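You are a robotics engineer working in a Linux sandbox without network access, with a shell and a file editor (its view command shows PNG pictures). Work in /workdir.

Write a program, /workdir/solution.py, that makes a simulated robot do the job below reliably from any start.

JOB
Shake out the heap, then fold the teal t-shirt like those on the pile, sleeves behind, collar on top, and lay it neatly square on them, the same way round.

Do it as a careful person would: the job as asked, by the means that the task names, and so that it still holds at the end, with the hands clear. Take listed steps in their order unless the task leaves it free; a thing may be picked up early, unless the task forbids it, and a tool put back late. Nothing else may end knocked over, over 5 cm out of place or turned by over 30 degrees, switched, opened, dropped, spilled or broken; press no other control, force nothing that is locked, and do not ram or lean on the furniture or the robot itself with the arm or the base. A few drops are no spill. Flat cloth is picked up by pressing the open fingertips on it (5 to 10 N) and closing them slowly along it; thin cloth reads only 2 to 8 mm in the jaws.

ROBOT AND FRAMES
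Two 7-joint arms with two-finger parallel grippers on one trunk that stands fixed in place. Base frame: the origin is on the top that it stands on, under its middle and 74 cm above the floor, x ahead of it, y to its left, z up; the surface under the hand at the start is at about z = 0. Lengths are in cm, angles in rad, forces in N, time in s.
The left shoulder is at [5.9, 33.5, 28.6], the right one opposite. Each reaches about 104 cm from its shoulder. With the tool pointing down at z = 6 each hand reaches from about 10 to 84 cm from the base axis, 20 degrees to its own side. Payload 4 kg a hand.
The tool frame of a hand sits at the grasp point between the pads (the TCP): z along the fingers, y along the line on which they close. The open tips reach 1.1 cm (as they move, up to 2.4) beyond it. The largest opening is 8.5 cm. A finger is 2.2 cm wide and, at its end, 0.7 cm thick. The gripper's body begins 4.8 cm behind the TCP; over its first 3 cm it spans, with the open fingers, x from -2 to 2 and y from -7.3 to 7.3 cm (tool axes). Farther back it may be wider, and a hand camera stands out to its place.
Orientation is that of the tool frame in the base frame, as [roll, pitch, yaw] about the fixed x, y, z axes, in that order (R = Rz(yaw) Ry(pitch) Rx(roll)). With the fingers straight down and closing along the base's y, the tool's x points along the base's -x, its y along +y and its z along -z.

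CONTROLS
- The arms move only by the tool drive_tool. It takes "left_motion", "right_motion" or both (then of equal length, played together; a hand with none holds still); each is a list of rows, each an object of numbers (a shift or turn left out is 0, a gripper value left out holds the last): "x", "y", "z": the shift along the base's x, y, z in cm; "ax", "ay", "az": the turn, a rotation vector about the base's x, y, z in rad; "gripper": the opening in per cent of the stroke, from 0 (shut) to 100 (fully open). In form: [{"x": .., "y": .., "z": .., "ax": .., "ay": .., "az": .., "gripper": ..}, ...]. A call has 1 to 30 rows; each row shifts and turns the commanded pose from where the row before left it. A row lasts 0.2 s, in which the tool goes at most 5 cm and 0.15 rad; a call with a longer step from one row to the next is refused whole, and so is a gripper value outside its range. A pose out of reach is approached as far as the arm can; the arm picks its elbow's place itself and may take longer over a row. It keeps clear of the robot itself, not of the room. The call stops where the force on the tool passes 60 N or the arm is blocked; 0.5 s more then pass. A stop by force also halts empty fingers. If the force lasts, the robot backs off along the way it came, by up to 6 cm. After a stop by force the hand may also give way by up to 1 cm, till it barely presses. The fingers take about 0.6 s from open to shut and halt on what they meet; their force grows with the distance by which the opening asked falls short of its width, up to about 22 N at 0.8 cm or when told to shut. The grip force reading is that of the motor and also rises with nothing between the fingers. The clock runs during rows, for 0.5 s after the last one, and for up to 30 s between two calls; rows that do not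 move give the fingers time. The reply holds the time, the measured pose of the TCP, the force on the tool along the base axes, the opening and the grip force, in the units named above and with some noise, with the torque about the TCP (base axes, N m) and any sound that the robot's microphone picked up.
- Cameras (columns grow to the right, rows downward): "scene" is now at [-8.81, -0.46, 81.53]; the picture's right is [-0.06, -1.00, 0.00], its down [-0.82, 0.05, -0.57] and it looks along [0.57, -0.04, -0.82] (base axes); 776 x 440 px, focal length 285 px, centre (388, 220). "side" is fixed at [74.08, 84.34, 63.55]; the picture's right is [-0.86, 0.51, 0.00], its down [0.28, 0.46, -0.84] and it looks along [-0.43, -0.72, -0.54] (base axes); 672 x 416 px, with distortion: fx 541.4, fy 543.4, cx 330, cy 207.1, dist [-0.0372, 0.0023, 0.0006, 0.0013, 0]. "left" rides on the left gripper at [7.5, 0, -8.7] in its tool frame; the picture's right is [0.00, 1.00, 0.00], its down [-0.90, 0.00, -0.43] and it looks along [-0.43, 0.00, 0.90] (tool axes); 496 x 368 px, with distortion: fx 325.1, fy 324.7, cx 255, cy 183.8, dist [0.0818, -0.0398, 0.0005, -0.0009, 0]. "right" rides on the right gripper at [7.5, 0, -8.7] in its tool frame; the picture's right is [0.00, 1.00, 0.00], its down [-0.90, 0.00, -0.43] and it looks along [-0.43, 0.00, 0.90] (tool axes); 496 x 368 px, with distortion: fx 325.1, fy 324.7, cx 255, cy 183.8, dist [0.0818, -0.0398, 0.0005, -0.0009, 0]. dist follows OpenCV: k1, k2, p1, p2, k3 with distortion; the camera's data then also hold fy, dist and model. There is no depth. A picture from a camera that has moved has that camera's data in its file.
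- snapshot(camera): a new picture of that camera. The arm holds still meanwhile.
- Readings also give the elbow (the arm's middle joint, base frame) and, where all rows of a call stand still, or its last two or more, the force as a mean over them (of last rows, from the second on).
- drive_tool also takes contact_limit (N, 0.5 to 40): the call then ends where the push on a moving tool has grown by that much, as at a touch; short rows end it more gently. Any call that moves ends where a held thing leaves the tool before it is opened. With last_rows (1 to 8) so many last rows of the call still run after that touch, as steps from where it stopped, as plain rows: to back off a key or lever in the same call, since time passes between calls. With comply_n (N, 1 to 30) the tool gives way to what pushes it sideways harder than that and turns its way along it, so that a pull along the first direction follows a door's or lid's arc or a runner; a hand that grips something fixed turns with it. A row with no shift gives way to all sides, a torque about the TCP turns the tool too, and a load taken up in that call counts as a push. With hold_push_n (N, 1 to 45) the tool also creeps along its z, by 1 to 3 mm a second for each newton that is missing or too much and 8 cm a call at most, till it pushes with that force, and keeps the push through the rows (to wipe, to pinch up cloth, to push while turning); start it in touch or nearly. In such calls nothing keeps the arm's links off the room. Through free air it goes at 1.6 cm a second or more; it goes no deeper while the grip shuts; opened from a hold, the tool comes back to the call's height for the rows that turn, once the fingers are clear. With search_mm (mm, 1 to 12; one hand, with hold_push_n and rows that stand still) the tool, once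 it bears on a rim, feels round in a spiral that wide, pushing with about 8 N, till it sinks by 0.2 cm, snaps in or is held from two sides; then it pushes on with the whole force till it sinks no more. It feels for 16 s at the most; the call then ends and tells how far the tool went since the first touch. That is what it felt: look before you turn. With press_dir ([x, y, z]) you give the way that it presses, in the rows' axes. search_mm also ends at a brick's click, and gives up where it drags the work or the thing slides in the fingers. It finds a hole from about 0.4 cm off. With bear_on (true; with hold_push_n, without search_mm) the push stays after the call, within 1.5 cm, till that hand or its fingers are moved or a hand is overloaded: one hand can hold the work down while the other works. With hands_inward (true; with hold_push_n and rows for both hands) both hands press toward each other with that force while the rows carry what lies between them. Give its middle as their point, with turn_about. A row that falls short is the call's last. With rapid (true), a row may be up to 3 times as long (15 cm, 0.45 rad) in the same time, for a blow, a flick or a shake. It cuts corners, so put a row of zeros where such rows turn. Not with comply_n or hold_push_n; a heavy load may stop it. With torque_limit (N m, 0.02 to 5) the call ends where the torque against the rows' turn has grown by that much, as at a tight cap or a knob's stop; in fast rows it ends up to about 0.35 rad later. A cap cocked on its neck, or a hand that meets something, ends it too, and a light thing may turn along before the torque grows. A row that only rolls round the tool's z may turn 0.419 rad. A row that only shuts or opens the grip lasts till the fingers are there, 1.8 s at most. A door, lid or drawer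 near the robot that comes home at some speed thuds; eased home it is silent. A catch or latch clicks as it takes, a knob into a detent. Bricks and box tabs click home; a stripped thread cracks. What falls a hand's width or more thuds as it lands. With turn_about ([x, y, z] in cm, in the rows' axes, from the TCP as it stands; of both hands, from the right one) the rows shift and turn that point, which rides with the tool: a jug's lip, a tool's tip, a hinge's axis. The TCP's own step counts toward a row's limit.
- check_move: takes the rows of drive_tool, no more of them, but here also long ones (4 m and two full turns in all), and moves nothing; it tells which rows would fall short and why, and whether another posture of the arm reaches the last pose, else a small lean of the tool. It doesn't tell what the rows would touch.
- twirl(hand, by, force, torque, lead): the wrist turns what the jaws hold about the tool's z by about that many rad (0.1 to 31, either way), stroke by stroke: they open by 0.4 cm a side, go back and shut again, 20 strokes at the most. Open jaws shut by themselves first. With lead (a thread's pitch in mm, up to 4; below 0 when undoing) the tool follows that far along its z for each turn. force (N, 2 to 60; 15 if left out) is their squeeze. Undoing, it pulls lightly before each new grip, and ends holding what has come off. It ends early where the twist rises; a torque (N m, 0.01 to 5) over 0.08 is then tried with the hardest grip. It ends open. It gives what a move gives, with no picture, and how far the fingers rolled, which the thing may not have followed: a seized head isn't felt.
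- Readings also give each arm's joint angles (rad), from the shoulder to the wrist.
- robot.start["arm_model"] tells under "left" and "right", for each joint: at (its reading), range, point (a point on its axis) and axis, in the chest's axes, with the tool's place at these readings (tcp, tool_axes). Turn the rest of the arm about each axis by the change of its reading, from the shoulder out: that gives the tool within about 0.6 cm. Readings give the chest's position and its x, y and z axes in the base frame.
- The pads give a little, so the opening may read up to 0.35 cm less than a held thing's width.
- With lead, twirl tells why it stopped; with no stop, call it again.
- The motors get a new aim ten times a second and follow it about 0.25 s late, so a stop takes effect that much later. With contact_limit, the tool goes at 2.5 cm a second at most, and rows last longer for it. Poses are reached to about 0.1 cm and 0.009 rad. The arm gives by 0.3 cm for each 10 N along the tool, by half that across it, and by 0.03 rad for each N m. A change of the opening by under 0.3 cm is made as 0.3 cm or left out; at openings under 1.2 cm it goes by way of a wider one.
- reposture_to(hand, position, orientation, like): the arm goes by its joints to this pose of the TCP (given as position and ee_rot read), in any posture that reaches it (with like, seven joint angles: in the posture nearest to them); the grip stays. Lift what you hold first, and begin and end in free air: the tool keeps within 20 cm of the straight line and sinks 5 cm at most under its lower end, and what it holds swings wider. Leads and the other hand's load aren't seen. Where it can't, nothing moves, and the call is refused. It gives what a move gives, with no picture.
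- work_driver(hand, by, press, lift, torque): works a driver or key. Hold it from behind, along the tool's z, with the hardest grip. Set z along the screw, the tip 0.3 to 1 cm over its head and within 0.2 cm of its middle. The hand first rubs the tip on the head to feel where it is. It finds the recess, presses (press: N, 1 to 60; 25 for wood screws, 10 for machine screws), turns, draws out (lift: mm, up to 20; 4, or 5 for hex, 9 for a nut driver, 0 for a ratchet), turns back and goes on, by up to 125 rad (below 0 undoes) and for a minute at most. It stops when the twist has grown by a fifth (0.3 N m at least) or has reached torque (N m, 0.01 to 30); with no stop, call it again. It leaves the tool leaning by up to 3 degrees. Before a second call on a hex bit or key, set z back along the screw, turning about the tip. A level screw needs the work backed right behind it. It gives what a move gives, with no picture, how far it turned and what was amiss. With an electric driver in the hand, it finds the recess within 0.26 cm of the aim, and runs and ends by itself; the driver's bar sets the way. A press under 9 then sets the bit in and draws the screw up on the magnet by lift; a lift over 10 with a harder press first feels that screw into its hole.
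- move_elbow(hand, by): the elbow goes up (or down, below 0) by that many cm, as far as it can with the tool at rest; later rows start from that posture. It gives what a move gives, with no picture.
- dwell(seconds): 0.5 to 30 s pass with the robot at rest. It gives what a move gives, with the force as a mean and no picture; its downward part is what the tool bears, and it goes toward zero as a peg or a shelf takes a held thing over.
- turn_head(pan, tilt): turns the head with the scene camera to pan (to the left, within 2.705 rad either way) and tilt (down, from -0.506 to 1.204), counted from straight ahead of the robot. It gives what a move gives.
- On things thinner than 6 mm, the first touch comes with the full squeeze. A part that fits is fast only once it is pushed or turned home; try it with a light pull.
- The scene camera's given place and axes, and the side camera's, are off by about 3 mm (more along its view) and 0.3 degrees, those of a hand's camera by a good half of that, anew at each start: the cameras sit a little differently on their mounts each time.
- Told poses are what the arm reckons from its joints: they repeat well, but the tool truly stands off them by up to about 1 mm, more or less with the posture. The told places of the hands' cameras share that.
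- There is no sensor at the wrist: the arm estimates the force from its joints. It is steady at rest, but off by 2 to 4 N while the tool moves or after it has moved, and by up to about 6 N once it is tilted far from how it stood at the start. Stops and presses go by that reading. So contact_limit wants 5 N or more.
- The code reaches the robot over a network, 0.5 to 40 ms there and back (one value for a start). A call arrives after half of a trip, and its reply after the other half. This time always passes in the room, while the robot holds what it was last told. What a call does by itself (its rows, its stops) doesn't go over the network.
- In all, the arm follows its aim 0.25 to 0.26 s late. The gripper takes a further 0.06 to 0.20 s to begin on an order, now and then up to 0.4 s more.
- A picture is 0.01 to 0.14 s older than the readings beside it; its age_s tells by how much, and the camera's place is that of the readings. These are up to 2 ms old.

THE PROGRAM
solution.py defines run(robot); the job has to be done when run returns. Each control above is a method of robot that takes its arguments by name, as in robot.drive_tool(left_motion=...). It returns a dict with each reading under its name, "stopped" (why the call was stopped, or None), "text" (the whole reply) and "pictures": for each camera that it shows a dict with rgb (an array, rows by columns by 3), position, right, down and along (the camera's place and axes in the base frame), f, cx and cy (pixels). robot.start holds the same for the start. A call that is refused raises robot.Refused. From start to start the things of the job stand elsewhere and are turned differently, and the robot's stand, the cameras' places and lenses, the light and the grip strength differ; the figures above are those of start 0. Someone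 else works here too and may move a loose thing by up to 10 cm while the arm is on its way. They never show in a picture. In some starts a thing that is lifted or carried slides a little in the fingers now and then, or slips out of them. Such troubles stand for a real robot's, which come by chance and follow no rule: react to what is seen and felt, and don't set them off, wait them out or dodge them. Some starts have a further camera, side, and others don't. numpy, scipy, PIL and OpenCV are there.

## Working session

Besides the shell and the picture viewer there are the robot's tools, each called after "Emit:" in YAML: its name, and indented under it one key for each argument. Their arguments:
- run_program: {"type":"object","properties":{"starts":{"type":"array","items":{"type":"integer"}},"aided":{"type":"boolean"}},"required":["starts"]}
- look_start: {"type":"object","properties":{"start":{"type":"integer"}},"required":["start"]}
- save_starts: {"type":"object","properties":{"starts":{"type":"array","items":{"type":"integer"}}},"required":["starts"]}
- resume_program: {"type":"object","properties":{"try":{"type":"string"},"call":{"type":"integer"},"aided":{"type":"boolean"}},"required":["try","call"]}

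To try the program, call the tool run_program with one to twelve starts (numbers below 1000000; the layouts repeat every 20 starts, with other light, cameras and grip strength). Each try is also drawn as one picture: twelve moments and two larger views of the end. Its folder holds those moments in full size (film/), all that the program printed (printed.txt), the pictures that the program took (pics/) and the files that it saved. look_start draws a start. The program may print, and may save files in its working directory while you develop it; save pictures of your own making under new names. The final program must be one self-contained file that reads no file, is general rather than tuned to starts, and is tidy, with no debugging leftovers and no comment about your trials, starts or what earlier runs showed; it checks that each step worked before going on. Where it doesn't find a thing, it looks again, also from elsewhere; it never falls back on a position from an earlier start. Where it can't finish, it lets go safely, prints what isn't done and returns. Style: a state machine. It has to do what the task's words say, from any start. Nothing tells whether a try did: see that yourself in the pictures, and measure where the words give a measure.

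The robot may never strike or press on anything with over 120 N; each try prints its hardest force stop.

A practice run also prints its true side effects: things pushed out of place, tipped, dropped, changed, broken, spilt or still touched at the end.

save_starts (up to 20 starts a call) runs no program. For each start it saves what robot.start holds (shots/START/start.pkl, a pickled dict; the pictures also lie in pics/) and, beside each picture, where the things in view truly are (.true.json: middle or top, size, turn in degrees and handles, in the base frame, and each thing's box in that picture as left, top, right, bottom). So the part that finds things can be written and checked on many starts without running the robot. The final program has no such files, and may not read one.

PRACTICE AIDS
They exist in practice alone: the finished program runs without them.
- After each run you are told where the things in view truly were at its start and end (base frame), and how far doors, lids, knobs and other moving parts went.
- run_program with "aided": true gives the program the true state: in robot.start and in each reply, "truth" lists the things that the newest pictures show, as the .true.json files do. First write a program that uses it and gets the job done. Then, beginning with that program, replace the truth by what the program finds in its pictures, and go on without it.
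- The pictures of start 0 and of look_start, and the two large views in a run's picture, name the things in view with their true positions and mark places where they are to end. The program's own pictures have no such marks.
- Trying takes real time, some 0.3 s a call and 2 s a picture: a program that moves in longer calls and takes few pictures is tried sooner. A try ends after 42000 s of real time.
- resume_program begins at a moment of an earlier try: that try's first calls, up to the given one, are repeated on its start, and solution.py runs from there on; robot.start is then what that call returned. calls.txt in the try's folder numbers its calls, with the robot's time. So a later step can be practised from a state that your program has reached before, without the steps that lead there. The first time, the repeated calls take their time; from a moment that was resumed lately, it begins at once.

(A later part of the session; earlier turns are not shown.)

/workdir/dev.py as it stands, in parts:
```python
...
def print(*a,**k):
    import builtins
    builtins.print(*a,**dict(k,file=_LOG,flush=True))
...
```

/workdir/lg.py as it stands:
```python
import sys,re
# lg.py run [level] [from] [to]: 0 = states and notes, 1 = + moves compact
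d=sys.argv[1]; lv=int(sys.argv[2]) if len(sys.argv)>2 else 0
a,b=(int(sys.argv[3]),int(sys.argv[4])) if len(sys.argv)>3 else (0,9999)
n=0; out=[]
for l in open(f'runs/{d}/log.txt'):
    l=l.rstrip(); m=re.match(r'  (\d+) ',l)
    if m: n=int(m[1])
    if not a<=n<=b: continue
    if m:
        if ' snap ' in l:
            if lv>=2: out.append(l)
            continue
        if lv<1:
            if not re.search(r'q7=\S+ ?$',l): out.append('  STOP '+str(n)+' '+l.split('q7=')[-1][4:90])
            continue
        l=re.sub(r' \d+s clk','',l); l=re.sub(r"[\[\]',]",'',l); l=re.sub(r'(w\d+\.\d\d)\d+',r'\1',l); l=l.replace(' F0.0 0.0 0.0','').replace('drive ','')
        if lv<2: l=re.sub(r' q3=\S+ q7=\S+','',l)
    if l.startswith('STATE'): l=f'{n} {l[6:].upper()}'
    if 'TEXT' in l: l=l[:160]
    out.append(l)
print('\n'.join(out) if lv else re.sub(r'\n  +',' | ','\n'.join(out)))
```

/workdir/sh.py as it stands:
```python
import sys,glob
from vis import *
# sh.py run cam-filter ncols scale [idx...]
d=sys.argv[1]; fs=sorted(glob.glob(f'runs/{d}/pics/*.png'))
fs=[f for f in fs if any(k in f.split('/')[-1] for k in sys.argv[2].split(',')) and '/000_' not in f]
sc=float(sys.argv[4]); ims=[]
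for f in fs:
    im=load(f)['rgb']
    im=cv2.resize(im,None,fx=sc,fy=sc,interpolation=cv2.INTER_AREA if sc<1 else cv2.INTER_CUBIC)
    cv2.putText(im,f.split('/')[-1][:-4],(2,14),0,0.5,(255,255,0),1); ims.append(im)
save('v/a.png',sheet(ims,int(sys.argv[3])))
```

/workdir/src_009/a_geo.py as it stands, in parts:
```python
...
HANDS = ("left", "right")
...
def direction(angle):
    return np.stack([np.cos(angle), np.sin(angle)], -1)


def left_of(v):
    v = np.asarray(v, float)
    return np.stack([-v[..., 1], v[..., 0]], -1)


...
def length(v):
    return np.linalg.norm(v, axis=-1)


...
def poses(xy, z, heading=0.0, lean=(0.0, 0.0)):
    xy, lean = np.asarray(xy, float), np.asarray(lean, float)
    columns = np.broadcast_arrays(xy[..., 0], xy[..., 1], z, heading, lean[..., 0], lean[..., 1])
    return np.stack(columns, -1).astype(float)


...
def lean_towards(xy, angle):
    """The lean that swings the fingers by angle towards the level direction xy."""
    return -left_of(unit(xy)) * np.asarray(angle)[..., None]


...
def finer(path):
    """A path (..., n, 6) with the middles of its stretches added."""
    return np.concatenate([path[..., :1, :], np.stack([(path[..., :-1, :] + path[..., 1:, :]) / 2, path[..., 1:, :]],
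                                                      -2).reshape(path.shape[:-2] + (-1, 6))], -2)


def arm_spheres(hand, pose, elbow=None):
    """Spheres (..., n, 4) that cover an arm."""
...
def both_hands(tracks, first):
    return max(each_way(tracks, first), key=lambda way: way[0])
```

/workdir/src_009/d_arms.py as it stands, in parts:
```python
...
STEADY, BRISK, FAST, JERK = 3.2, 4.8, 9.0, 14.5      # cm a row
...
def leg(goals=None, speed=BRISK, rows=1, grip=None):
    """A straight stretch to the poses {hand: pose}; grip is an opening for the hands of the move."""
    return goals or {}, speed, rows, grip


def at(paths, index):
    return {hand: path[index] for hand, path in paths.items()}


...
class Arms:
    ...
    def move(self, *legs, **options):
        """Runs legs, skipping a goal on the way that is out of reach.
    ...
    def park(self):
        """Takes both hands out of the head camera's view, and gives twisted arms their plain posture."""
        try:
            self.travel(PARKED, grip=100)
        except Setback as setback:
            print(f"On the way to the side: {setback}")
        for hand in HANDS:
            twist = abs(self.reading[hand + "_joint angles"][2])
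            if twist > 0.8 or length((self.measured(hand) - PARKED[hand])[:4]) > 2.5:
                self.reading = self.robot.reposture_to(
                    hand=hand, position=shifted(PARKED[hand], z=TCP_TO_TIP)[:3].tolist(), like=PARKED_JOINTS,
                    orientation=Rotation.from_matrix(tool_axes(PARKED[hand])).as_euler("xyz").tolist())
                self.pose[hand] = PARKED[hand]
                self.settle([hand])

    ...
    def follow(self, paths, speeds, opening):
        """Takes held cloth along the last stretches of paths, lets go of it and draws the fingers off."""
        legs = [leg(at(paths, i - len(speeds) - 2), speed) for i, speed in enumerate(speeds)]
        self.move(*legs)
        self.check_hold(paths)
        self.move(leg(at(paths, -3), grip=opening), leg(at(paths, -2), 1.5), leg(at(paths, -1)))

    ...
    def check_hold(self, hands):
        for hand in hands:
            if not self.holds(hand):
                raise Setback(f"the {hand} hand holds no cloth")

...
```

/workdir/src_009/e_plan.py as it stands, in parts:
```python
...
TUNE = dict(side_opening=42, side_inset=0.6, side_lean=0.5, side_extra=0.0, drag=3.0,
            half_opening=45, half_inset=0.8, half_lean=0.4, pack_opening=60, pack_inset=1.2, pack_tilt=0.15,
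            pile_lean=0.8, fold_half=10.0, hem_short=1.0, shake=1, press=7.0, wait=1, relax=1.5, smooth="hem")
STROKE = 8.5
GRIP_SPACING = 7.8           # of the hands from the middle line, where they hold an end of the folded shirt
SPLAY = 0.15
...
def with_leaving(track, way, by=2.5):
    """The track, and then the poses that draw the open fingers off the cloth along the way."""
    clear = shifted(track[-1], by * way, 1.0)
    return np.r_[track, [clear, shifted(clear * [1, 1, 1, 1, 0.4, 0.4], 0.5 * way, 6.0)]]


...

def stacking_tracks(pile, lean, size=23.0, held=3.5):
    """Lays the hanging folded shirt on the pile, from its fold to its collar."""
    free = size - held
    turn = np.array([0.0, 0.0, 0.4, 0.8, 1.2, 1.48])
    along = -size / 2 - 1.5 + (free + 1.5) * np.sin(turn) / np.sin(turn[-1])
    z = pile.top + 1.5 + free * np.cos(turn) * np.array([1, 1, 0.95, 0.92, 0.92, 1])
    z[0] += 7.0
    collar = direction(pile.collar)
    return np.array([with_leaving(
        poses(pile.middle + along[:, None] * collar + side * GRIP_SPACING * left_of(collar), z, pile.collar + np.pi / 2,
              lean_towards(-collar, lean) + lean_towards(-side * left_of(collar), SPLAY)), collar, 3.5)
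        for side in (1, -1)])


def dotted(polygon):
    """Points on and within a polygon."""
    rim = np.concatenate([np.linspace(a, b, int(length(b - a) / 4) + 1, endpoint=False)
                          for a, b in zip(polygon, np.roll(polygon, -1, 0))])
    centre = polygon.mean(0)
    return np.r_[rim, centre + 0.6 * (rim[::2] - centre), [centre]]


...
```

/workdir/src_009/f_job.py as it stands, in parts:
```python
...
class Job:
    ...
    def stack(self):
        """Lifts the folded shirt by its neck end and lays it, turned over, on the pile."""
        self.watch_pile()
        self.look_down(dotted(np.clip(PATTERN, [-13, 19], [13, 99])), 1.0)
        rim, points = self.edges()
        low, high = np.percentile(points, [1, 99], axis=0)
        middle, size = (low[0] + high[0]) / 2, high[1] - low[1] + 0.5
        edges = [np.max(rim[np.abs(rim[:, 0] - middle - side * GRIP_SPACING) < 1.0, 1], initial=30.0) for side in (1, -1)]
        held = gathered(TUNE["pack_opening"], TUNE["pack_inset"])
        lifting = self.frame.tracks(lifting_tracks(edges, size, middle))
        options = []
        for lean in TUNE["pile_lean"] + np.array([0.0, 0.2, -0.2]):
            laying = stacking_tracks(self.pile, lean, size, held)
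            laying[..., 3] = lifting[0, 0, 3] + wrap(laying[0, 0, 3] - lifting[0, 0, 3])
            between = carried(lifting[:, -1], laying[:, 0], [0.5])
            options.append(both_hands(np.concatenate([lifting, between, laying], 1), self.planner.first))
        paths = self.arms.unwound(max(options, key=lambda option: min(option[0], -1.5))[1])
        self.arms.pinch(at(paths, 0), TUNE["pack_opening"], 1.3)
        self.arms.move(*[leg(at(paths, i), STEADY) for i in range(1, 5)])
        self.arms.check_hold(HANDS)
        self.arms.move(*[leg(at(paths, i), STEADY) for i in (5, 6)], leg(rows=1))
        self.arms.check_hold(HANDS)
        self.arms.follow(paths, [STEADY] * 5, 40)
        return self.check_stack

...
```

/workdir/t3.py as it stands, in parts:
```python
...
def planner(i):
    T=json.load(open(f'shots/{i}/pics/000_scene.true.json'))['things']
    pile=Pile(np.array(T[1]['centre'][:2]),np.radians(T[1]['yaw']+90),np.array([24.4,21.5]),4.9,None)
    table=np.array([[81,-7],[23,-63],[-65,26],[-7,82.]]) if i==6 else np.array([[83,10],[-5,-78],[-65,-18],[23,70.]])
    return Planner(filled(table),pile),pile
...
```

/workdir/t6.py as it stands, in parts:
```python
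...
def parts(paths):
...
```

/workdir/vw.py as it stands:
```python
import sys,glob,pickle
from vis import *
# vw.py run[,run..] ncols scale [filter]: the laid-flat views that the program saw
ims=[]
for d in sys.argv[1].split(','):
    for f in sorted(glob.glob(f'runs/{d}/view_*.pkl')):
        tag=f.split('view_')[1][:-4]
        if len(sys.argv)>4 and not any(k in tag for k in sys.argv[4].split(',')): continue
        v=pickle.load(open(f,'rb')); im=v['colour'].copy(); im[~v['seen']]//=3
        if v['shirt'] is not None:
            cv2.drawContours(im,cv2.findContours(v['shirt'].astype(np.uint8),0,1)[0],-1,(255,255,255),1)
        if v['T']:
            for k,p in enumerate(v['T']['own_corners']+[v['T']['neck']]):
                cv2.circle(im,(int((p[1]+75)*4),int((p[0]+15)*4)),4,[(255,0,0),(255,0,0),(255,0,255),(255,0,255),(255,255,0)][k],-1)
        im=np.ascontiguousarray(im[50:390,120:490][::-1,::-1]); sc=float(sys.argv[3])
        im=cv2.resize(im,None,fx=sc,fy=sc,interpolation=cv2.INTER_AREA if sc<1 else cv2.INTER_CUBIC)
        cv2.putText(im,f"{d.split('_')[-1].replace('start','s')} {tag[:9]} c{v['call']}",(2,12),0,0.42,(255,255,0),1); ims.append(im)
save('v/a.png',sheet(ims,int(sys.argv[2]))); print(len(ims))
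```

```bash
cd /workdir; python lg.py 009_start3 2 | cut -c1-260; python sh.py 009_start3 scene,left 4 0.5
```

```text
0 SURVEY
  1 1.5 turn_ 0 pan tilt l47.9 44.9 35.1 w8.51 F0.0 0.0 -0.1 q3=0.5 q7=-2.7 r37.6 0.8 27.8 w8.51 q3=-0.0 q7=2.3
  2 5.6 12 rapid l42.1 44.0 30.3 w8.51 F0.4 0.2 0.5 q3=-1.4 q7=-0.3 r42.1 -43.9 30.4 w8.51 F2.5 -0.3 1.0 q3=0.7 q7=0.5
  3 9.9 repos 0 hand positi like orient l42.0 44.0 30.4 w8.51 F0.2 -0.9 -0.3 q3=-0.0 q7=0.3 r42.1 -43.9 30.4 w8.51 F2.5 -0.3 1.0 q3=0.7 q7=0.5
  4 snap scene
  5 13.5 10 rapid l42.0 44.0 30.4 w8.51 F0.5 -0.6 -0.7 q3=-0.0 q7=0.3 r26.4 28.0 39.0 w8.51 F-0.2 0.4 -1.4 q3=0.0 q7=0.0
  6 snap right
  7 15.3 2 rapid l42.0 44.0 30.4 w8.51 F0.4 -0.6 -0.5 q3=-0.0 q7=0.3 r40.2 23.0 39.0 w8.51 F0.3 2.2 0.3 q3=-0.0 q7=0.3
  8 snap right
  pile [28.9, 39.7] collar -53.0 [22.6, 20.3] top 4.6 emblem [-2.7, 0.7]
8 WATCH
  9 21.3 9 rapid l42.0 44.0 30.4 w8.51 F0.4 -0.7 -0.5 q3=-0.0 q7=0.3 r41.8 -44.0 30.4 w8.51 F2.3 0.3 0.0 q3=0.6 q7=0.4
  10 snap left
[39.0, 1.0] 130.0
  ease -1.3
10 STACK 0.8 -1.5
  11 24.5 6 rapid l45.3 6.3 33.4 w0.0 F0.4 -1.2 0.2 q3=0.3 q7=-1.1 r32.5 -4.1 33.4 w0.0 F1.2 -0.4 0.3 q3=-0.0 q7=-0.2
  12 31.3 17  l28.6 53.5 34.3 w0.0 F-0.3 0.0 -0.7 q3=-0.5 q7=-0.7 r15.7 43.8 34.3 w0.0 F1.6 0.3 0.8 q3=-0.2 q7=-0.4
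  13 35.4 14  l41.4 36.7 9.6 w0.0 F-1.1 -0.7 0.7 q3=-0.5 q7=-1.3 r28.4 27.0 9.6 w0.0 F0.6 1.4 -0.6 q3=-0.6 q7=0.4
  14 38.1 7  l43.0 34.2 17.2 w0.0 F1.4 0.4 -0.5 q3=-0.6 q7=-1.2 r30.4 24.6 17.2 w0.0 F-0.1 -0.4 1.7 q3=-0.1 q7=-0.3
  ease -1.4
14 STACK 1.0 -1.7
  15 40.5 5 rapid l45.3 6.4 33.4 w0.0 F0.9 -1.8 -0.3 q3=-0.8 q7=-1.5 r32.8 -4.2 33.4 w0.0 F1.4 -0.7 -0.2 q3=0.1 q7=-0.1
  16 45.0 17  l29.8 50.6 33.9 w0.0 F-1.1 -1.6 0.8 q3=-0.6 q7=-1.0 r17.9 38.1 33.9 w0.0 F-0.4 -0.7 -2.6 q3=-0.2 q7=-0.1
      TEXT ['right hand out of reach, approached as far as the arm can: row 16 (row 16: the arm would meet the other arm; short by 2.7 cm and 0.052 rad)']
  FAIL an arm fell short of its goal
  ease -1.8
16 STACK 0.6 -2.0
  17 47.6 7 rapid l45.2 6.2 33.4 w0.0 F0.3 -0.2 -1.2 q3=-0.8 q7=-1.5 r32.7 -4.1 33.4 w0.0 F0.4 0.6 1.4 q3=0.0 q7=-0.1
  18 52.5 18  l28.4 54.0 34.6 w0.0 F-1.6 -1.3 -0.1 q3=-0.6 q7=-0.6 r15.4 44.0 34.6 w0.0 F0.0 -0.3 -1.7 q3=-0.1 q7=-0.6
  19 56.7 14  l41.2 37.2 10.0 w0.0 F1.2 -1.3 0.1 q3=-0.6 q7=-1.3 r28.0 27.4 9.8 w0.0 F0.8 0.8 -0.4 q3=-0.4 q7=0.1
  20 59.2 6  l42.9 34.5 17.2 w0.0 F0.7 1.2 0.7 q3=-0.7 q7=-1.2 r30.3 24.8 17.3 w0.0 F2.2 -0.1 0.1 q3=-0.0 q7=-0.3
20 PARK
  21 61.8 9 rapid l42.0 44.0 30.4 w8.51 F1.3 -0.5 -0.1 q3=-1.1 q7=-0.0 r42.0 -44.1 30.4 w8.51 F3.1 0.2 -0.2 q3=0.5 q7=0.4
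  22 65.3 repos 0 hand positi like orient l42.0 43.9 30.4 w8.51 F0.6 -2.1 -0.2 q3=-0.0 q7=0.3 r42.0 -44.0 30.4 w8.51 F3.2 0.6 -0.3 q3=0.5 q7=0.4
22 LAY LEFT -1.6 [34.5, 30.4, 48.0] [10.9, 10.6, 48.0]
  23 69.1 7 rapid l43.6 15.8 52.4 w8.51 F1.6 -0.7 -0.1 q3=0.8 q7=-1.9 r43.6 -15.7 52.3 w8.51 F3.5 1.1 0.8 q3=0.1 q7=1.2
  24 73.9 17  l48.9 13.3 24.0 w8.51 F0.8 0.3 -0.6 q3=0.8 q7=-0.8 r25.3 -6.6 24.0 w8.51 F2.6 0.6 -1.0 q3=0.4 q7=-0.2
24 PARK
  25 76.7 6 rapid l42.0 44.0 30.4 w8.51 F0.5 0.4 -0.1 q3=0.1 q7=0.3 r42.1 -43.9 30.4 w8.51 F1.1 1.8 -1.9 q3=1.0 q7=0.5
  26 80.7 repos 0 hand positi like orient l42.0 44.0 30.4 w8.51 F0.4 0.4 -0.2 q3=0.1 q7=0.3 r42.0 -44.0 30.4 w8.51 F2.2 -0.3 -0.6 q3=0.0 q7=0.3
26 LAY RIGHT -3.1 [29.7, 35.1, 52.0] [0.2, 7.1, 52.0]
  27 84.5 7 rapid l43.4 20.6 56.3 w8.51 F1.3 0.2 -0.1 q3=0.2 q7=-1.9 r43.3 -20.5 56.3 w8.51 F1.2 0.3 -0.8 q3=-0.3 q7=1.2
  28 89.6 20  l46.5 17.5 25.9 w8.51 F0.6 -0.2 0.8 q3=0.3 q7=-1.0 r16.9 -10.6 25.8 w8.51 F2.1 0.4 -1.3 q3=-0.5 q7=-0.3
28 PARK
  29 91.6 6 rapid l42.0 44.2 30.4 w8.51 F0.8 -0.5 1.0 q3=-0.5 q7=0.2 r41.9 -44.2 30.3 w8.51 F1.5 0.4 -0.4 q3=0.3 q7=0.4
29 LAY LEFT 0.2 [70.1, -21.1, 52.0] [32.9, -37.3, 52.0]
  30 94.7 7 rapid l43.4 20.7 56.4 w8.51 F1.5 1.0 0.6 q3=-0.1 q7=-1.9 r43.2 -20.5 56.3 w8.51 F-1.0 -0.6 -0.6 q3=-0.1 q7=1.2
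  31 100.0 20  l60.5 1.4 25.9 w8.51 F0.6 -0.5 0.3 q3=-0.2 q7=-1.0 r23.0 -14.8 25.8 w8.51 F2.1 1.0 -0.1 q3=-0.5 q7=-0.3
31 PARK
  32 103.2 7 rapid l42.0 44.0 30.5 w8.51 F1.2 -0.1 0.1 q3=-0.2 q7=0.3 r41.9 -43.8 30.4 w8.51 F1.3 0.5 -0.3 q3=0.1 q7=0.3
32 REPOST
  33 104.5 repos 0 hand positi like orient l42.1 44.0 30.4 w8.51 F1.3 0.0 0.7 q3=-0.0 q7=0.3 r41.9 -43.8 30.4 w8.51 F1.3 0.4 -0.2 q3=0.1 q7=0.3
[-0.325, 0.178, -0.026, 1.672, -0.002, 1.29, 0.3] [-0.241, 0.176, 0.066, 1.674, -0.01, 1.297, 0.307] {'left': array([ 4.20647999e+01,  4.39565777e+01,  2.79700423e+01, -5.59267003e-06,
       -5.59265732e-03, -1.99997915e-03]), 'right': array([ 42., -44.,  28.,   0.,   0.,   0.])}
```

```bash
cd /workdir; python - <<'E'
p='src/e_plan.py'; s=open(p).read()
a=s.index('def stacking_tracks('); b=s.index('def dotted(')
s=s[:a]+'''def stacking_tracks(pile, lean, skew=0.0, size=23.0, held=3.5):
    """Carries the hanging folded shirt over the pile and lays it on it, from its fold to its collar.

    The hands lean sideways by skew while they are high, to keep off a shoulder."""
    free, back = size - held, TUNE["pile_back"]
    turn = np.array([0.0, 0.0, 0.0, 0.4, 0.8, 1.2, 1.48])
    along = -size / 2 - back + (free + back) * np.sin(turn) / np.sin(turn[-1]) + [14, 0, 0, 0, 0, 0, 0]
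    z = pile.top + 1.5 + free * np.cos(turn) * [1, 1, 1, 0.95, 0.92, 0.92, 1] + [5, 4, 0, 0, 0, 0, 0]
    collar, skews = direction(pile.collar), skew * np.array([1, 1, 1, 0.6, 0.2, 0, 0])
    return np.array([with_leaving(
        poses(pile.middle + along[:, None] * collar + side * GRIP_SPACING * left_of(collar), z, pile.collar + np.pi / 2,
              lean_towards(-collar, lean) + lean_towards(left_of(collar), skews - side * SPLAY)), collar, 3.5)
        for side in (1, -1)])


'''+s[b:]
s=s.replace("pile_lean=0.8,","pile_lean=0.8, pile_back=0.5,")
open(p,'w').write(s)
p='src/f_job.py'; s=open(p).read()
s=s.replace('''        for lean in TUNE["pile_lean"] + np.array([0.0, 0.2, -0.2]):
            laying = stacking_tracks(self.pile, lean, size, held)
''','''        for skew in (0.0, -0.15, 0.15, -0.3, 0.3, -0.45, 0.45):
            laying = stacking_tracks(self.pile, TUNE["pile_lean"], skew, size, held)
''')
s=s.replace("max(options, key=lambda option: min(option[0], -1.5))","max(options, key=lambda option: min(option[0], 0.3))")
s=s.replace('''        self.arms.move(*[leg(at(paths, i), STEADY) for i in (5, 6)], leg(rows=1))
        self.arms.check_hold(HANDS)
        self.arms.follow(paths, [STEADY] * 5, 40)
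''','''        self.arms.move(*[leg(at(paths, i), STEADY) for i in (5, 6)])
        self.arms.check_hold(HANDS)
        self.arms.follow(paths, [2.5, 1.5, STEADY, STEADY, STEADY, STEADY], 40)
''')
open(p,'w').write(s)
E
cat > t8.py <<'E'
from t6 import *
for i in (3,0,2,5,13,1,4,7,14,15,16,17,18,6):
    P,pile=planner(i); print(i,pile.middle,round(np.degrees(pile.collar)),round(P.flats[1][0],1),P.flats[0].middle[0],round(np.degrees(P.flats[0].neck[0])),P.first[0],[[round(float(both_hands(stacking_tracks(pile,l,k),P.first)[0]),1) for k in (0,-.15,-.3,-.45)] for l in (0.6,0.8)])
E
python t8.py
```

```text
3 [29.  39.8] -52 -1.2 [39.  1.] 130 l [[-1.6, -1.3, -1.5, -0.7], [-1.2, -0.6, -1.0, -0.9]]
0 [29.4 42.2] -48 -0.5 [39.  1.] 130 l [[-1.2, -1.0, -1.3, -0.4], [-0.4, -0.2, -0.6, -0.1]]
2 [29.  41.2] -32 -0.5 [39.  1.] 130 l [[-0.4, -1.1, -1.7, -1.0], [-0.4, -0.9, -0.3, 0.4]]
5 [27.7 41.2] -41 -0.9 [37. -1.] 130 l [[-1.5, -1.7, -2.3, -1.7], [-1.1, -1.5, -1.4, -0.8]]
13 [35.4 36.3] -54 -1.6 [35. -5.] 130 l [[0.9, 0.6, 0.4, 0.7], [0.5, 0.1, -1.2, -1.3]]
1 [29.7 41. ] -47 -1.0 [37. -1.] 130 l [[-0.7, -0.6, -1.1, -0.5], [-0.3, -0.2, -0.2, 0.1]]
4 [31.2 39.4] -33 -1.0 [39. -1.] 130 l [[0.8, 0.2, 0.3, 0.9], [0.8, 0.3, 0.9, 0.9]]
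7 [30.2 38.3] -48 -1.3 [37. -3.] 130 l [[-0.3, -0.6, -1.2, -0.5], [-0.3, -0.5, -0.8, -0.4]]
14 [31.4 40.4] -48 -1.0 [37. -1.] 130 l [[0.2, -0.0, -0.5, 0.9], [0.8, -0.0, -0.2, 0.1]]
15 [29.8 41.3] -52 -0.7 [39.  1.] 130 l [[-1.3, -1.1, -1.2, -0.2], [-0.5, -0.2, -1.1, -0.4]]
16 [33.3 36.3] -36 -1.6 [35. -5.] 130 l [[0.9, 0.9, 0.9, 0.9], [0.3, 0.1, 0.8, 0.9]]
17 [27.1 42.9] -46 -0.1 [41.  3.] 130 l [[-2.2, -2.2, -2.3, -1.9], [-1.7, -1.5, -1.6, -0.7]]
18 [29.1 40.5] -44 -1.0 [37. -1.] 130 l [[-0.7, -1.0, -1.7, -0.9], [-0.5, -0.8, -0.7, -0.1]]
6 [ 51.5 -11. ] 244 -7.8 [17. -5.] 330 r [[0.2, 0.2, 0.2, 0.2], [-2.5, -2.5, -2.5, -2.5]]
```

```bash
cd /workdir; cat > t8.py <<'E'
from t6 import *
names=['base']*4+['upper']*6+['fore']*5+['h27','h21','h15','h9','tip','cam','cam2']
for i in (17,3,5):
    P,pile=planner(i)
    for l,k in ((.8,0),(.8,-.3),(1.0,0),(1.2,0)):
        m,paths=both_hands(stacking_tracks(pile,l,k),P.first); a,b=(arm_spheres(h,paths[h]) for h in HANDS)
        g=length(a[:,:,None,:3]-b[:,None,:,:3])-a[:,:,None,3]-b[:,None,:,3]
        print(i,l,k,round(m,1),[(round(g[n].min(),1),*(f'{names[x]}{x}' for x in np.unravel_index(g[n].argmin(),g[n].shape))) for n in range(4)],paths['right'][1].round(1),{k:v for k,v in parts(paths).items() if k!='arms'})
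E
python t8.py | sed 's/np.float64//g'
```

```text
17 0.8 0 -1.7 [((4.2), 'h1517', 'cam20'), ((0.4), 'upper5', 'h1517'), ((1.0), 'upper5', 'h1517'), ((4.8), 'h918', 'cam20')] [13.2 46.1 29.9  0.8  0.7  0.4] {}
17 0.8 -0.3 -1.6 [((2.3), 'h918', 'cam20'), ((0.5), 'upper5', 'h1517'), ((1.4), 'upper5', 'h1517'), ((4.1), 'h918', 'cam20')] [13.2 46.1 29.9  0.8  0.7  0.6] {}
17 1.0 0 -1.6 [((2.4), 'h1517', 'cam20'), ((0.5), 'upper5', 'h1517'), ((1.6), 'upper5', 'h1517'), ((4.6), 'h918', 'cam20')] [13.2 46.1 29.9  0.8  0.8  0.6] {}
17 1.2 0 -1.4 [((0.7), 'h1517', 'cam20'), ((0.8), 'upper5', 'h1517'), ((2.1), 'upper4', 'h918'), ((4.4), 'h918', 'cam20')] [13.2 46.1 29.9  0.8  1.   0.7] {}
3 0.8 0 -1.2 [((4.3), 'h918', 'cam20'), ((1.0), 'upper5', 'h1517'), ((1.5), 'upper5', 'h1517'), ((4.8), 'h918', 'cam20')] [15.5 44.5 29.9  0.7  0.7  0.4] {}
3 0.8 -0.3 -1.0 [((1.1), 'h918', 'cam20'), ((1.2), 'upper6', 'h1517'), ((2.1), 'upper5', 'h1517'), ((4.1), 'h918', 'cam20')] [15.5 44.5 29.9  0.7  0.6  0.6] {}
3 1.0 0 -1.0 [((2.4), 'h1517', 'cam20'), ((1.1), 'upper5', 'h1517'), ((2.2), 'upper5', 'h1517'), ((4.6), 'h918', 'cam20')] [15.5 44.5 29.9  0.7  0.9  0.5] {}
3 1.2 0 -1.3 [((0.8), 'h1517', 'cam20'), ((1.4), 'upper5', 'h1517'), ((2.5), 'upper4', 'h918'), ((4.4), 'h918', 'cam20')] [15.5 44.5 29.9  0.7  1.   0.6] {}
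5 0.8 0 -1.1 [((4.3), 'h918', 'cam20'), ((1.0), 'upper5', 'h1517'), ((1.4), 'upper4', 'h918'), ((4.8), 'h918', 'cam20')] [13.5 43.2 29.9  0.9  0.6  0.5] {}
5 0.8 -0.3 -1.4 [((2.0), 'h918', 'cam20'), ((0.8), 'upper5', 'h918'), ((1.8), 'upper5', 'h1517'), ((4.1), 'h918', 'cam20')] [13.5 43.2 29.9  0.9  0.6  0.7] {}
5 1.0 0 -1.2 [((1.7), 'h1517', 'cam20'), ((0.9), 'upper5', 'h918'), ((1.6), 'upper4', 'h918'), ((4.6), 'h918', 'cam20')] [13.5 43.2 29.9  0.9  0.8  0.7] {}
5 1.2 0 -1.9 [((0.2), 'h1517', 'cam20'), ((0.8), 'upper5', 'h918'), ((1.8), 'upper4', 'h918'), ((4.4), 'h918', 'cam20')] [13.5 43.2 29.9  0.9  0.9  0.8] {}
```

```bash
cd /workdir; cat > t8.py <<'E'
from t6 import *
for i in (17,3,5,2,13):
    P,pile=planner(i); c=direction(pile.collar); res=[]
    for dl,kl,dr,kr in itertools.product((0,-.3,-.6),(0,-.3,.3),(0,-.2,.2),(0,-.25,.25)):
        T=stacking_tracks(pile,0.8); w=np.array([1,1,1,.6,.2,0,0,0,0])
        T[0,:,4:]+=lean_towards(-c,dl*w)+lean_towards(left_of(c),kl*w); T[1,:,4:]+=lean_towards(-c,dr*w)+lean_towards(left_of(c),kr*w)
        res.append((round(float(both_hands(finer(T[:,:5]),P.first)[0]),1),dl,kl,dr,kr))
    print(i,[r for r in res if r[1:] in((0,0,0,0),(-.3,0,0,0),(-.6,0,0,0),(0,-.3,0,0),(-.3,-.3,0,0))],'\n   ',sorted(res)[::-1][:4])
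E
python t8.py
```

```text
17 [(-1.7, 0, 0, 0, 0), (-4.2, 0, -0.3, 0, 0), (0.2, -0.3, 0, 0, 0), (-2.7, -0.3, -0.3, 0, 0), (1.1, -0.6, 0, 0, 0)] 
    [(2.1, -0.6, 0.3, 0.2, 0), (2.0, -0.6, 0, 0.2, -0.25), (1.7, -0.6, 0.3, 0, 0), (1.6, -0.6, 0, 0, -0.25)]
3 [(-1.1, 0, 0, 0, 0), (-3.5, 0, -0.3, 0, 0), (0.8, -0.3, 0, 0, 0), (-2.0, -0.3, -0.3, 0, 0), (1.6, -0.6, 0, 0, 0)] 
    [(2.1, -0.6, 0.3, 0.2, 0), (2.0, -0.6, 0, 0.2, 0), (2.0, -0.6, 0, 0.2, -0.25), (2.0, -0.6, -0.3, 0.2, -0.25)]
5 [(-1.1, 0, 0, 0, 0), (-3.1, 0, -0.3, 0, 0), (0.2, -0.3, 0, 0, 0), (-2.0, -0.3, -0.3, 0, 0), (0.9, -0.6, 0, 0, 0)] 
    [(2.1, -0.6, 0.3, 0.2, 0), (2.0, -0.6, 0, 0.2, -0.25), (1.8, -0.6, -0.3, 0.2, -0.25), (1.7, -0.6, 0.3, 0, 0)]
2 [(-0.4, 0, 0, 0, 0), (-1.6, 0, -0.3, 0, 0), (1.5, -0.3, 0, 0, 0), (-0.5, -0.3, -0.3, 0, 0), (2.4, -0.6, 0, 0, 0)] 
    [(2.8, -0.6, 0, 0.2, 0), (2.4, -0.3, 0.3, 0.2, 0.25), (2.4, -0.6, 0.3, 0.2, 0.25), (2.4, -0.6, 0, 0, 0)]
13 [(0.5, 0, 0, 0, 0), (0.7, 0, -0.3, 0, 0), (2.7, -0.3, 0, 0, 0), (2.3, -0.3, -0.3, 0, 0), (2.8, -0.6, 0, 0, 0)] 
    [(3.4, -0.6, 0, 0.2, 0.25), (3.4, -0.6, 0, 0, 0.25), (3.3, -0.3, 0, 0.2, 0.25), (3.3, -0.6, -0.3, 0.2, 0)]
```

```bash
cd /workdir; python - <<'E'
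p='src/e_plan.py'; s=open(p).read()
s=s.replace("def stacking_tracks(pile, lean, skew=0.0,","def stacking_tracks(pile, lean, rising=(0.0, 0.0),")
s=s.replace("The hands lean sideways by skew while they are high, to keep off a shoulder.","While they are high, the hands stand more upright by rising, which makes room between the arms.")
s=s.replace("collar, skews = direction(pile.collar), skew * np.array([1, 1, 1, 0.6, 0.2, 0, 0])","collar, high = direction(pile.collar), np.array([1, 1, 1, 0.6, 0.2, 0, 0])")
s=s.replace('''lean_towards(-collar, lean) + lean_towards(left_of(collar), skews - side * SPLAY)), collar, 3.5)
        for side in (1, -1)])''','''lean_towards(-collar, lean - rise * high) + lean_towards(-side * left_of(collar), SPLAY)), collar, 3.5)
        for side, rise in zip((1, -1), rising)])''')
open(p,'w').write(s)
p='src/f_job.py'; s=open(p).read()
s=s.replace("for skew in (0.0, -0.15, 0.15, -0.3, 0.3, -0.45, 0.45):","for rising in ((0, 0), (0.3, 0), (0, 0.3), (0.6, 0), (0, 0.6)):")
s=s.replace('TUNE["pile_lean"], skew, size, held)','TUNE["pile_lean"], rising, size, held)')
s=s.replace("min(option[0], 0.3))","min(option[0], 0.8))")
open(p,'w').write(s)
p='src/d_arms.py'; s=open(p).read()
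s=s.replace("twist > 0.8","twist > 1.1")
open(p,'w').write(s)
E
./mk.sh dev.py; for i in 17 15; do (FACE=1 FLAT="[38,0,125]" python mock.py $i 1) 2>&1 | tail -5 & done; wait; for i in 17 15; do python lg.py mock_${i}_1 | cut -c1-200 | sed 's/| fits [^|]*//g' | tail -4; done; rm -rf src_009 src_010; cp -r src src_010
```

```text
37 FOLD_HALF | shirt area 922 long 47.9 | edge 1 [11.1, 9.9] | edge -1 [11.0, 10.5] | ease 1.1
45 STACK | shirt area 473 long 29.2 | ease 1.0
61 CHECK_STACK
END shake survey inspect pull inspect fold_first_side fold_second_side fold_half stack check_stack
37 FOLD_HALF | shirt area 922 long 48.4 | edge 1 [11.0, 10.8] | edge -1 [10.3, 10.1] | ease 1.1
45 STACK | shirt area 462 long 30.0 | ease -0.5
61 CHECK_STACK
END shake survey inspect pull inspect fold_first_side fold_second_side fold_half stack check_stack
```

Emit:
run_program:
  starts: [1,2,3,4,5,7,13,14,15,16,17,18]
  aided: true

```text
start 1: the program ran to its end; ended at 246 s after 130 calls; force stops 0; side effects: none; picture: runs/010_start1/film.png
truly, at the start (base frame, cm): teal t-shirt middle [36.2, 2.9, 3.5], its own corners (two of the hem, then the upper outer ends) [[42.2, 8.3, 0.2], [38.1, 1.6, 0.1], [28.0, 8.7, 0.1], [45.6, 2.0, 0.4]], the middle of its top edge [26.0, 0.2, 0.2], 17% lying open; folded teal t-shirt middle [29.7, 41.0, 3.9], turned -137.0 degrees; folded teal t-shirt middle [29.7, 40.1, 1.8], turned -139.0 degrees; shirt board middle [29.2, 41.0, 0.4], turned -138.0 degrees
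truly, at the end (base frame, cm): teal t-shirt middle [37.0, 2.8, 0.6], its own corners (two of the hem, then the upper outer ends) [[41.9, 15.3, 0.8], [59.8, -0.9, 0.2], [30.5, -25.0, 1.0], [19.7, 25.4, 0.7]], the middle of its top edge [18.3, -1.4, 0.2], 77% lying open; folded teal t-shirt middle [29.7, 41.0, 3.9], turned -137.0 degrees; folded teal t-shirt middle [29.7, 40.1, 1.8], turned -139.0 degrees; shirt board middle [29.2, 41.0, 0.4], turned -138.0 degrees

start 2: the program ran to its end; ended at 280 s after 145 calls; force stops 0; side effects: none; picture: runs/010_start2/film.png
truly, at the start (base frame, cm): teal t-shirt middle [35.9, 5.6, 3.5], its own corners (two of the hem, then the upper outer ends) [[30.0, 0.2, 0.2], [34.0, 6.9, 0.1], [44.1, -0.2, 0.1], [26.5, 6.5, 0.4]], the middle of its top edge [46.1, 8.3, 0.2], 17% lying open; folded teal t-shirt middle [29.0, 41.2, 3.9], turned -122.0 degrees; folded teal t-shirt middle [29.9, 40.8, 1.8], turned -124.0 degrees; shirt board middle [28.5, 41.1, 0.4], turned -123.0 degrees
truly, at the end (base frame, cm): teal t-shirt middle [35.8, 9.9, 1.2], its own corners (two of the hem, then the upper outer ends) [[46.2, 10.6, 0.2], [52.8, 19.2, 0.3], [47.8, 28.1, 0.6], [12.0, -4.5, 1.7]], the middle of its top edge [34.4, 4.7, 2.3], 38% lying open; folded teal t-shirt middle [29.0, 41.3, 3.9], turned -122.0 degrees; folded teal t-shirt middle [29.9, 40.9, 1.8], turned -123.0 degrees; shirt board middle [28.5, 41.2, 0.4], turned -123.0 degrees

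start 3: the program ran to its end; ended at 253 s after 141 calls; force stops 0; side effects: none; picture: runs/010_start3/film.png
truly, at the start (base frame, cm): teal t-shirt middle [34.5, 4.4, 3.7], its own corners (two of the hem, then the upper outer ends) [[28.8, 8.3, 0.2], [34.1, 7.3, 0.2], [43.0, -2.7, 0.1], [29.0, 0.9, 0.5]], the middle of its top edge [36.6, 1.5, 5.7], 17% lying open; folded teal t-shirt middle [29.0, 39.8, 3.9], turned -142.0 degrees; folded teal t-shirt middle [28.7, 38.7, 1.8], turned -143.0 degrees; shirt board middle [28.5, 39.9, 0.4], turned -142.0 degrees
truly, at the end (base frame, cm): teal t-shirt middle [39.0, 0.5, 0.6], its own corners (two of the hem, then the upper outer ends) [[48.7, 26.2, 2.7], [63.7, 2.6, 0.2], [49.0, -26.0, 0.2], [13.9, 11.0, 1.2]], the middle of its top edge [23.7, -13.6, 0.2], 86% lying open; folded teal t-shirt middle [29.0, 39.8, 3.9], turned -142.0 degrees; folded teal t-shirt middle [28.7, 38.7, 1.8], turned -143.0 degrees; shirt board middle [28.5, 39.9, 0.4], turned -142.0 degrees

start 4: the program ran to its end; ended at 288 s after 167 calls; force stops 0; side effects: none; picture: runs/010_start4/film.png
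truly, at the start (base frame, cm): teal t-shirt middle [37.6, 4.1, 3.7], its own corners (two of the hem, then the upper outer ends) [[43.3, 0.2, 0.2], [38.0, 1.2, 0.2], [29.2, 11.2, 0.1], [43.1, 7.6, 0.5]], the middle of its top edge [35.5, 7.1, 5.7], 16% lying open; folded teal t-shirt middle [31.2, 39.4, 3.9], turned -123.0 degrees; folded teal t-shirt middle [32.1, 38.9, 1.8], turned -124.0 degrees; shirt board middle [30.7, 39.3, 0.4], turned -124.0 degrees
truly, at the end (base frame, cm): teal t-shirt middle [34.8, 0.8, 0.5], its own corners (two of the hem, then the upper outer ends) [[63.9, -5.4, 0.2], [37.4, -28.2, 0.2], [11.9, -6.3, 0.1], [42.5, 22.9, 1.2]], the middle of its top edge [20.8, 16.8, 0.2], 90% lying open; folded teal t-shirt middle [31.2, 39.4, 3.9], turned -123.0 degrees; folded teal t-shirt middle [32.1, 38.9, 1.8], turned -124.0 degrees; shirt board middle [30.7, 39.3, 0.4], turned -124.0 degrees

start 5: the program ran to its end; ended at 292 s after 147 calls; force stops 0; side effects: none; picture: runs/010_start5/film.png
truly, at the start (base frame, cm): teal t-shirt middle [37.6, 4.1, 3.7], its own corners (two of the hem, then the upper outer ends) [[43.3, 0.2, 0.2], [38.0, 1.2, 0.2], [29.2, 11.2, 0.1], [43.1, 7.6, 0.5]], the middle of its top edge [35.5, 7.1, 5.7], 16% lying open; folded teal t-shirt middle [27.7, 41.2, 3.9], turned -131.0 degrees; folded teal t-shirt middle [28.4, 40.4, 1.8], turned -132.0 degrees; shirt board middle [27.2, 41.2, 0.4], turned -132.0 degrees
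truly, at the end (base frame, cm): teal t-shirt middle [47.3, -0.5, 1.2], its own corners (two of the hem, then the upper outer ends) [[41.1, 6.1, 2.0], [34.3, -25.4, 0.3], [52.6, 4.1, 2.2], [51.3, 24.5, 0.8]], the middle of its top edge [60.4, 10.1, 0.9], 39% lying open; folded teal t-shirt middle [27.7, 41.2, 3.9], turned -131.0 degrees; folded teal t-shirt middle [28.4, 40.4, 1.8], turned -132.0 degrees; shirt board middle [27.2, 41.2, 0.4], turned -132.0 degrees

start 7: the program ran to its end; ended at 256 s after 161 calls; force stops 0; side effects: none; picture: runs/010_start7/film.png
truly, at the start (base frame, cm): teal t-shirt middle [34.5, 4.4, 3.7], its own corners (two of the hem, then the upper outer ends) [[28.8, 8.3, 0.2], [34.1, 7.3, 0.2], [43.0, -2.7, 0.1], [29.0, 0.9, 0.5]], the middle of its top edge [36.6, 1.4, 5.7], 17% lying open; folded teal t-shirt middle [30.2, 38.3, 3.9], turned -138.0 degrees; folded teal t-shirt middle [30.2, 37.3, 1.8], turned -139.0 degrees; shirt board middle [29.7, 38.3, 0.4], turned -138.0 degrees
truly, at the end (base frame, cm): teal t-shirt middle [36.7, -0.4, 0.8], its own corners (two of the hem, then the upper outer ends) [[67.0, -1.9, 0.2], [44.6, -29.5, 1.1], [16.0, -9.5, 0.1], [38.0, 22.8, 0.1]], the middle of its top edge [22.9, 9.3, 0.2], 84% lying open; folded teal t-shirt middle [30.2, 38.3, 3.9], turned -138.0 degrees; folded teal t-shirt middle [30.2, 37.3, 1.8], turned -139.0 degrees; shirt board middle [29.7, 38.3, 0.4], turned -138.0 degrees

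start 13: the program ran to its end; ended at 291 s after 167 calls; force stops 0; side effects: camp shirt is still touched; picture: runs/010_start13/film.png
truly, at the start (base frame, cm): teal t-shirt middle [37.6, 4.1, 3.7], its own corners (two of the hem, then the upper outer ends) [[43.3, 0.2, 0.2], [38.0, 1.2, 0.2], [29.2, 11.2, 0.1], [43.1, 7.6, 0.5]], the middle of its top edge [35.5, 7.0, 5.7], 16% lying open; folded teal t-shirt middle [35.4, 36.3, 3.9], turned -144.0 degrees; folded teal t-shirt middle [34.9, 35.0, 1.8], turned -146.0 degrees; shirt board middle [34.9, 36.4, 0.4], turned -145.0 degrees
truly, at the end (base frame, cm): teal t-shirt middle [25.8, -4.4, 0.5], its own corners (two of the hem, then the upper outer ends) [[56.9, -4.2, 0.2], [38.0, -29.9, 0.2], [1.7, -19.8, 0.7], [28.3, 19.2, 0.7]], the middle of its top edge [8.4, 7.4, 0.2], 92% lying open; folded teal t-shirt middle [35.4, 36.3, 3.9], turned -144.0 degrees; folded teal t-shirt middle [34.9, 35.0, 1.8], turned -146.0 degrees; shirt board middle [34.9, 36.4, 0.4], turned -145.0 degrees

start 14: the program ran to its end; ended at 236 s after 118 calls; force stops 0; side effects: none; picture: runs/010_start14/film.png
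truly, at the start (base frame, cm): teal t-shirt middle [35.9, 5.6, 3.5], its own corners (two of the hem, then the upper outer ends) [[30.0, 0.2, 0.2], [34.0, 6.9, 0.1], [44.1, -0.2, 0.1], [26.5, 6.5, 0.4]], the middle of its top edge [46.1, 8.3, 0.2], 17% lying open; folded teal t-shirt middle [31.4, 40.4, 3.9], turned -138.0 degrees; folded teal t-shirt middle [31.4, 39.4, 1.8], turned -139.0 degrees; shirt board middle [31.0, 40.4, 0.4], turned -138.0 degrees
truly, at the end (base frame, cm): teal t-shirt middle [38.5, 4.5, 0.7], its own corners (two of the hem, then the upper outer ends) [[49.0, 2.7, 1.5], [51.5, 29.0, 0.2], [61.8, -0.8, 0.1], [12.0, -6.6, 1.6]], the middle of its top edge [36.5, -12.6, 0.5], 60% lying open; folded teal t-shirt middle [31.4, 40.4, 3.9], turned -138.0 degrees; folded teal t-shirt middle [31.4, 39.4, 1.8], turned -139.0 degrees; shirt board middle [31.0, 40.4, 0.4], turned -138.0 degrees

start 15: the program ran to its end; ended at 313 s after 189 calls; force stops 0; side effects: none; picture: runs/010_start15/film.png
truly, at the start (base frame, cm): teal t-shirt middle [37.6, 4.1, 3.7], its own corners (two of the hem, then the upper outer ends) [[43.3, 0.2, 0.2], [38.0, 1.2, 0.2], [29.2, 11.2, 0.1], [43.1, 7.6, 0.5]], the middle of its top edge [35.5, 7.1, 5.7], 16% lying open; folded teal t-shirt middle [29.8, 41.3, 3.9], turned -142.0 degrees; folded teal t-shirt middle [29.5, 40.1, 1.8], turned -144.0 degrees; shirt board middle [29.4, 41.3, 0.4], turned -143.0 degrees
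truly, at the end (base frame, cm): teal t-shirt middle [41.9, 2.5, 0.7], its own corners (two of the hem, then the upper outer ends) [[64.3, -5.6, 0.2], [45.5, -22.5, 0.4], [18.4, -4.9, 0.6], [59.1, 22.4, 0.1]], the middle of its top edge [31.1, 19.8, 0.2], 83% lying open; folded teal t-shirt middle [29.8, 41.3, 3.9], turned -142.0 degrees; folded teal t-shirt middle [29.5, 40.1, 1.8], turned -144.0 degrees; shirt board middle [29.4, 41.3, 0.4], turned -143.0 degrees

start 16: the program ran to its end; ended at 294 s after 156 calls; force stops 0; side effects: none; picture: runs/010_start16/film.png
truly, at the start (base frame, cm): teal t-shirt middle [35.9, 5.6, 3.5], its own corners (two of the hem, then the upper outer ends) [[30.0, 0.2, 0.2], [34.0, 6.9, 0.1], [44.1, -0.2, 0.1], [26.5, 6.5, 0.4]], the middle of its top edge [46.1, 8.3, 0.2], 17% lying open; folded teal t-shirt middle [33.3, 36.3, 3.9], turned -126.0 degrees; folded teal t-shirt middle [34.2, 35.8, 1.8], turned -127.0 degrees; shirt board middle [32.8, 36.2, 0.4], turned -127.0 degrees
truly, at the end (base frame, cm): teal t-shirt middle [37.4, 2.4, 0.6], its own corners (two of the hem, then the upper outer ends) [[65.1, -5.9, 0.2], [39.8, -26.3, 0.9], [11.3, -4.4, 0.3], [47.0, 27.5, 0.2]], the middle of its top edge [23.4, 17.9, 0.2], 91% lying open; folded teal t-shirt middle [33.2, 40.4, 3.9], turned -127.0 degrees; folded teal t-shirt middle [34.1, 40.0, 1.8], turned -129.0 degrees; shirt board middle [32.9, 36.0, 0.4], turned -124.0 degrees

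start 17: the program ran to its end; ended at 379 s after 204 calls; force stops 0; side effects: none; picture: runs/010_start17/film.png
truly, at the start (base frame, cm): teal t-shirt middle [37.6, 4.1, 3.7], its own corners (two of the hem, then the upper outer ends) [[43.3, 0.2, 0.2], [38.0, 1.2, 0.2], [29.2, 11.2, 0.1], [43.1, 7.6, 0.5]], the middle of its top edge [35.5, 7.1, 5.7], 16% lying open; folded teal t-shirt middle [27.1, 42.9, 3.9], turned -136.0 degrees; folded teal t-shirt middle [27.2, 42.1, 1.8], turned -137.0 degrees; shirt board middle [26.6, 42.9, 0.4], turned -136.0 degrees
truly, at the end (base frame, cm): teal t-shirt middle [22.6, 44.7, 6.7], its own corners (two of the hem, then the upper outer ends) [[40.4, 42.6, 5.2], [28.4, 30.4, 5.7], [26.7, 48.3, 5.7], [21.1, 41.9, 6.9]], the middle of its top edge [22.2, 35.8, 7.7], 28% lying open; folded teal t-shirt middle [27.1, 42.9, 3.9], turned -136.0 degrees; folded teal t-shirt middle [27.2, 42.1, 1.8], turned -137.0 degrees; shirt board middle [26.6, 42.9, 0.4], turned -136.0 degrees

start 18: the program ran to its end; ended at 273 s after 155 calls; force stops 0; side effects: none; picture: runs/010_start18/film.png
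truly, at the start (base frame, cm): teal t-shirt middle [34.5, 4.4, 3.7], its own corners (two of the hem, then the upper outer ends) [[28.8, 8.3, 0.2], [34.1, 7.3, 0.2], [43.0, -2.7, 0.1], [29.0, 0.9, 0.5]], the middle of its top edge [36.6, 1.5, 5.7], 17% lying open; folded teal t-shirt middle [29.1, 40.5, 3.9], turned -134.0 degrees; folded teal t-shirt middle [29.4, 39.8, 1.8], turned -135.0 degrees; shirt board middle [28.6, 40.5, 0.4], turned -134.0 degrees
truly, at the end (base frame, cm): teal t-shirt middle [39.9, 4.7, 0.7], its own corners (two of the hem, then the upper outer ends) [[66.2, -5.0, 0.2], [39.2, -23.2, 1.2], [12.5, 5.0, 1.8], [53.1, 28.1, 0.1]], the middle of its top edge [36.0, 18.5, 0.2], 82% lying open; folded teal t-shirt middle [29.1, 40.5, 3.9], turned -134.0 degrees; folded teal t-shirt middle [29.4, 39.8, 1.8], turned -135.0 degrees; shirt board middle [28.6, 40.5, 0.4], turned -134.0 degrees
```

```bash
cd /workdir; for i in 1 2 3 4 5 7 13 14 15 16 17 18; do echo "s$i: $(grep -a '^END' runs/010_start$i/log.txt | sed 's/inspect/./g; s/END survey//')"; grep -a -E '^[a-z_]+: |On the way' runs/010_start$i/log.txt | cut -c1-140; done; python vw.py 010_start1,010_start2,010_start3,010_start4 9 0.5
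```

```text
s1:  . shake . shake . stretch let_go . shake . stretch . spread . spread .
stretch: stopped in row 11 (left hand): the held thing left the tool; the commanded pose is now the measured one
s2:  . shake . stretch . spread . smooth . shake let_go let_go . shake . shake . stretch .
shake: an arm fell short of its goal
let_go: an arm fell short of its goal
s3:  . shake let_go . shake . shake . stretch . spread . spread . spread . spread .
shake: the left hand holds no cloth
s4:  . shake let_go . shake . stretch . spread let_go . smooth . smooth . spread . smooth . smooth .
shake: the left hand holds no cloth
spread: an arm fell short of its goal
s5:  . shake let_go . shake . stretch . spread . smooth let_go . spread let_go . shake let_go . shake . stretch . spread let_go .
shake: the left hand holds no cloth
smooth: the left hand holds no cloth
spread: the right hand holds no cloth
shake: the left hand holds no cloth
spread: stopped in row 8 (right hand): the held thing left the tool; the commanded pose is now the measured one
s7:  . shake . stretch . spread . spread . smooth . smooth . spread . smooth .
s13:  . shake let_go . shake . stretch . spread let_go . spread . smooth . smooth . spread . spread let_go .
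shake: the left hand holds no cloth
spread: an arm fell short of its goal
spread: an arm fell short of its goal
s14:  . shake . stretch . spread . spread . shake . stretch . spread let_go .
spread: the left hand holds no cloth
s15:  . shake let_go . shake . stretch . spread . spread . smooth . smooth . spread . spread . spread .
shake: the left hand holds no cloth
s16:  . shake . shake . stretch . spread . pull let_go . pull let_go . pull . smooth . smooth .
pull: stopped in row 4 (left hand): the held thing left the tool; the commanded pose is now the measured one
pull: the left hand holds no cloth
s17:  . shake let_go . shake . stretch . spread . smooth . smooth . spread . smooth let_go . spread let_go . spread . fold_first_side fold_second_side fold_half stack check_stack
shake: the left hand holds no cloth
smooth: the right hand holds no cloth
spread: the right hand holds no cloth
s18:  . shake . stretch . shake . stretch . spread . spread . spread . spread .
36
```

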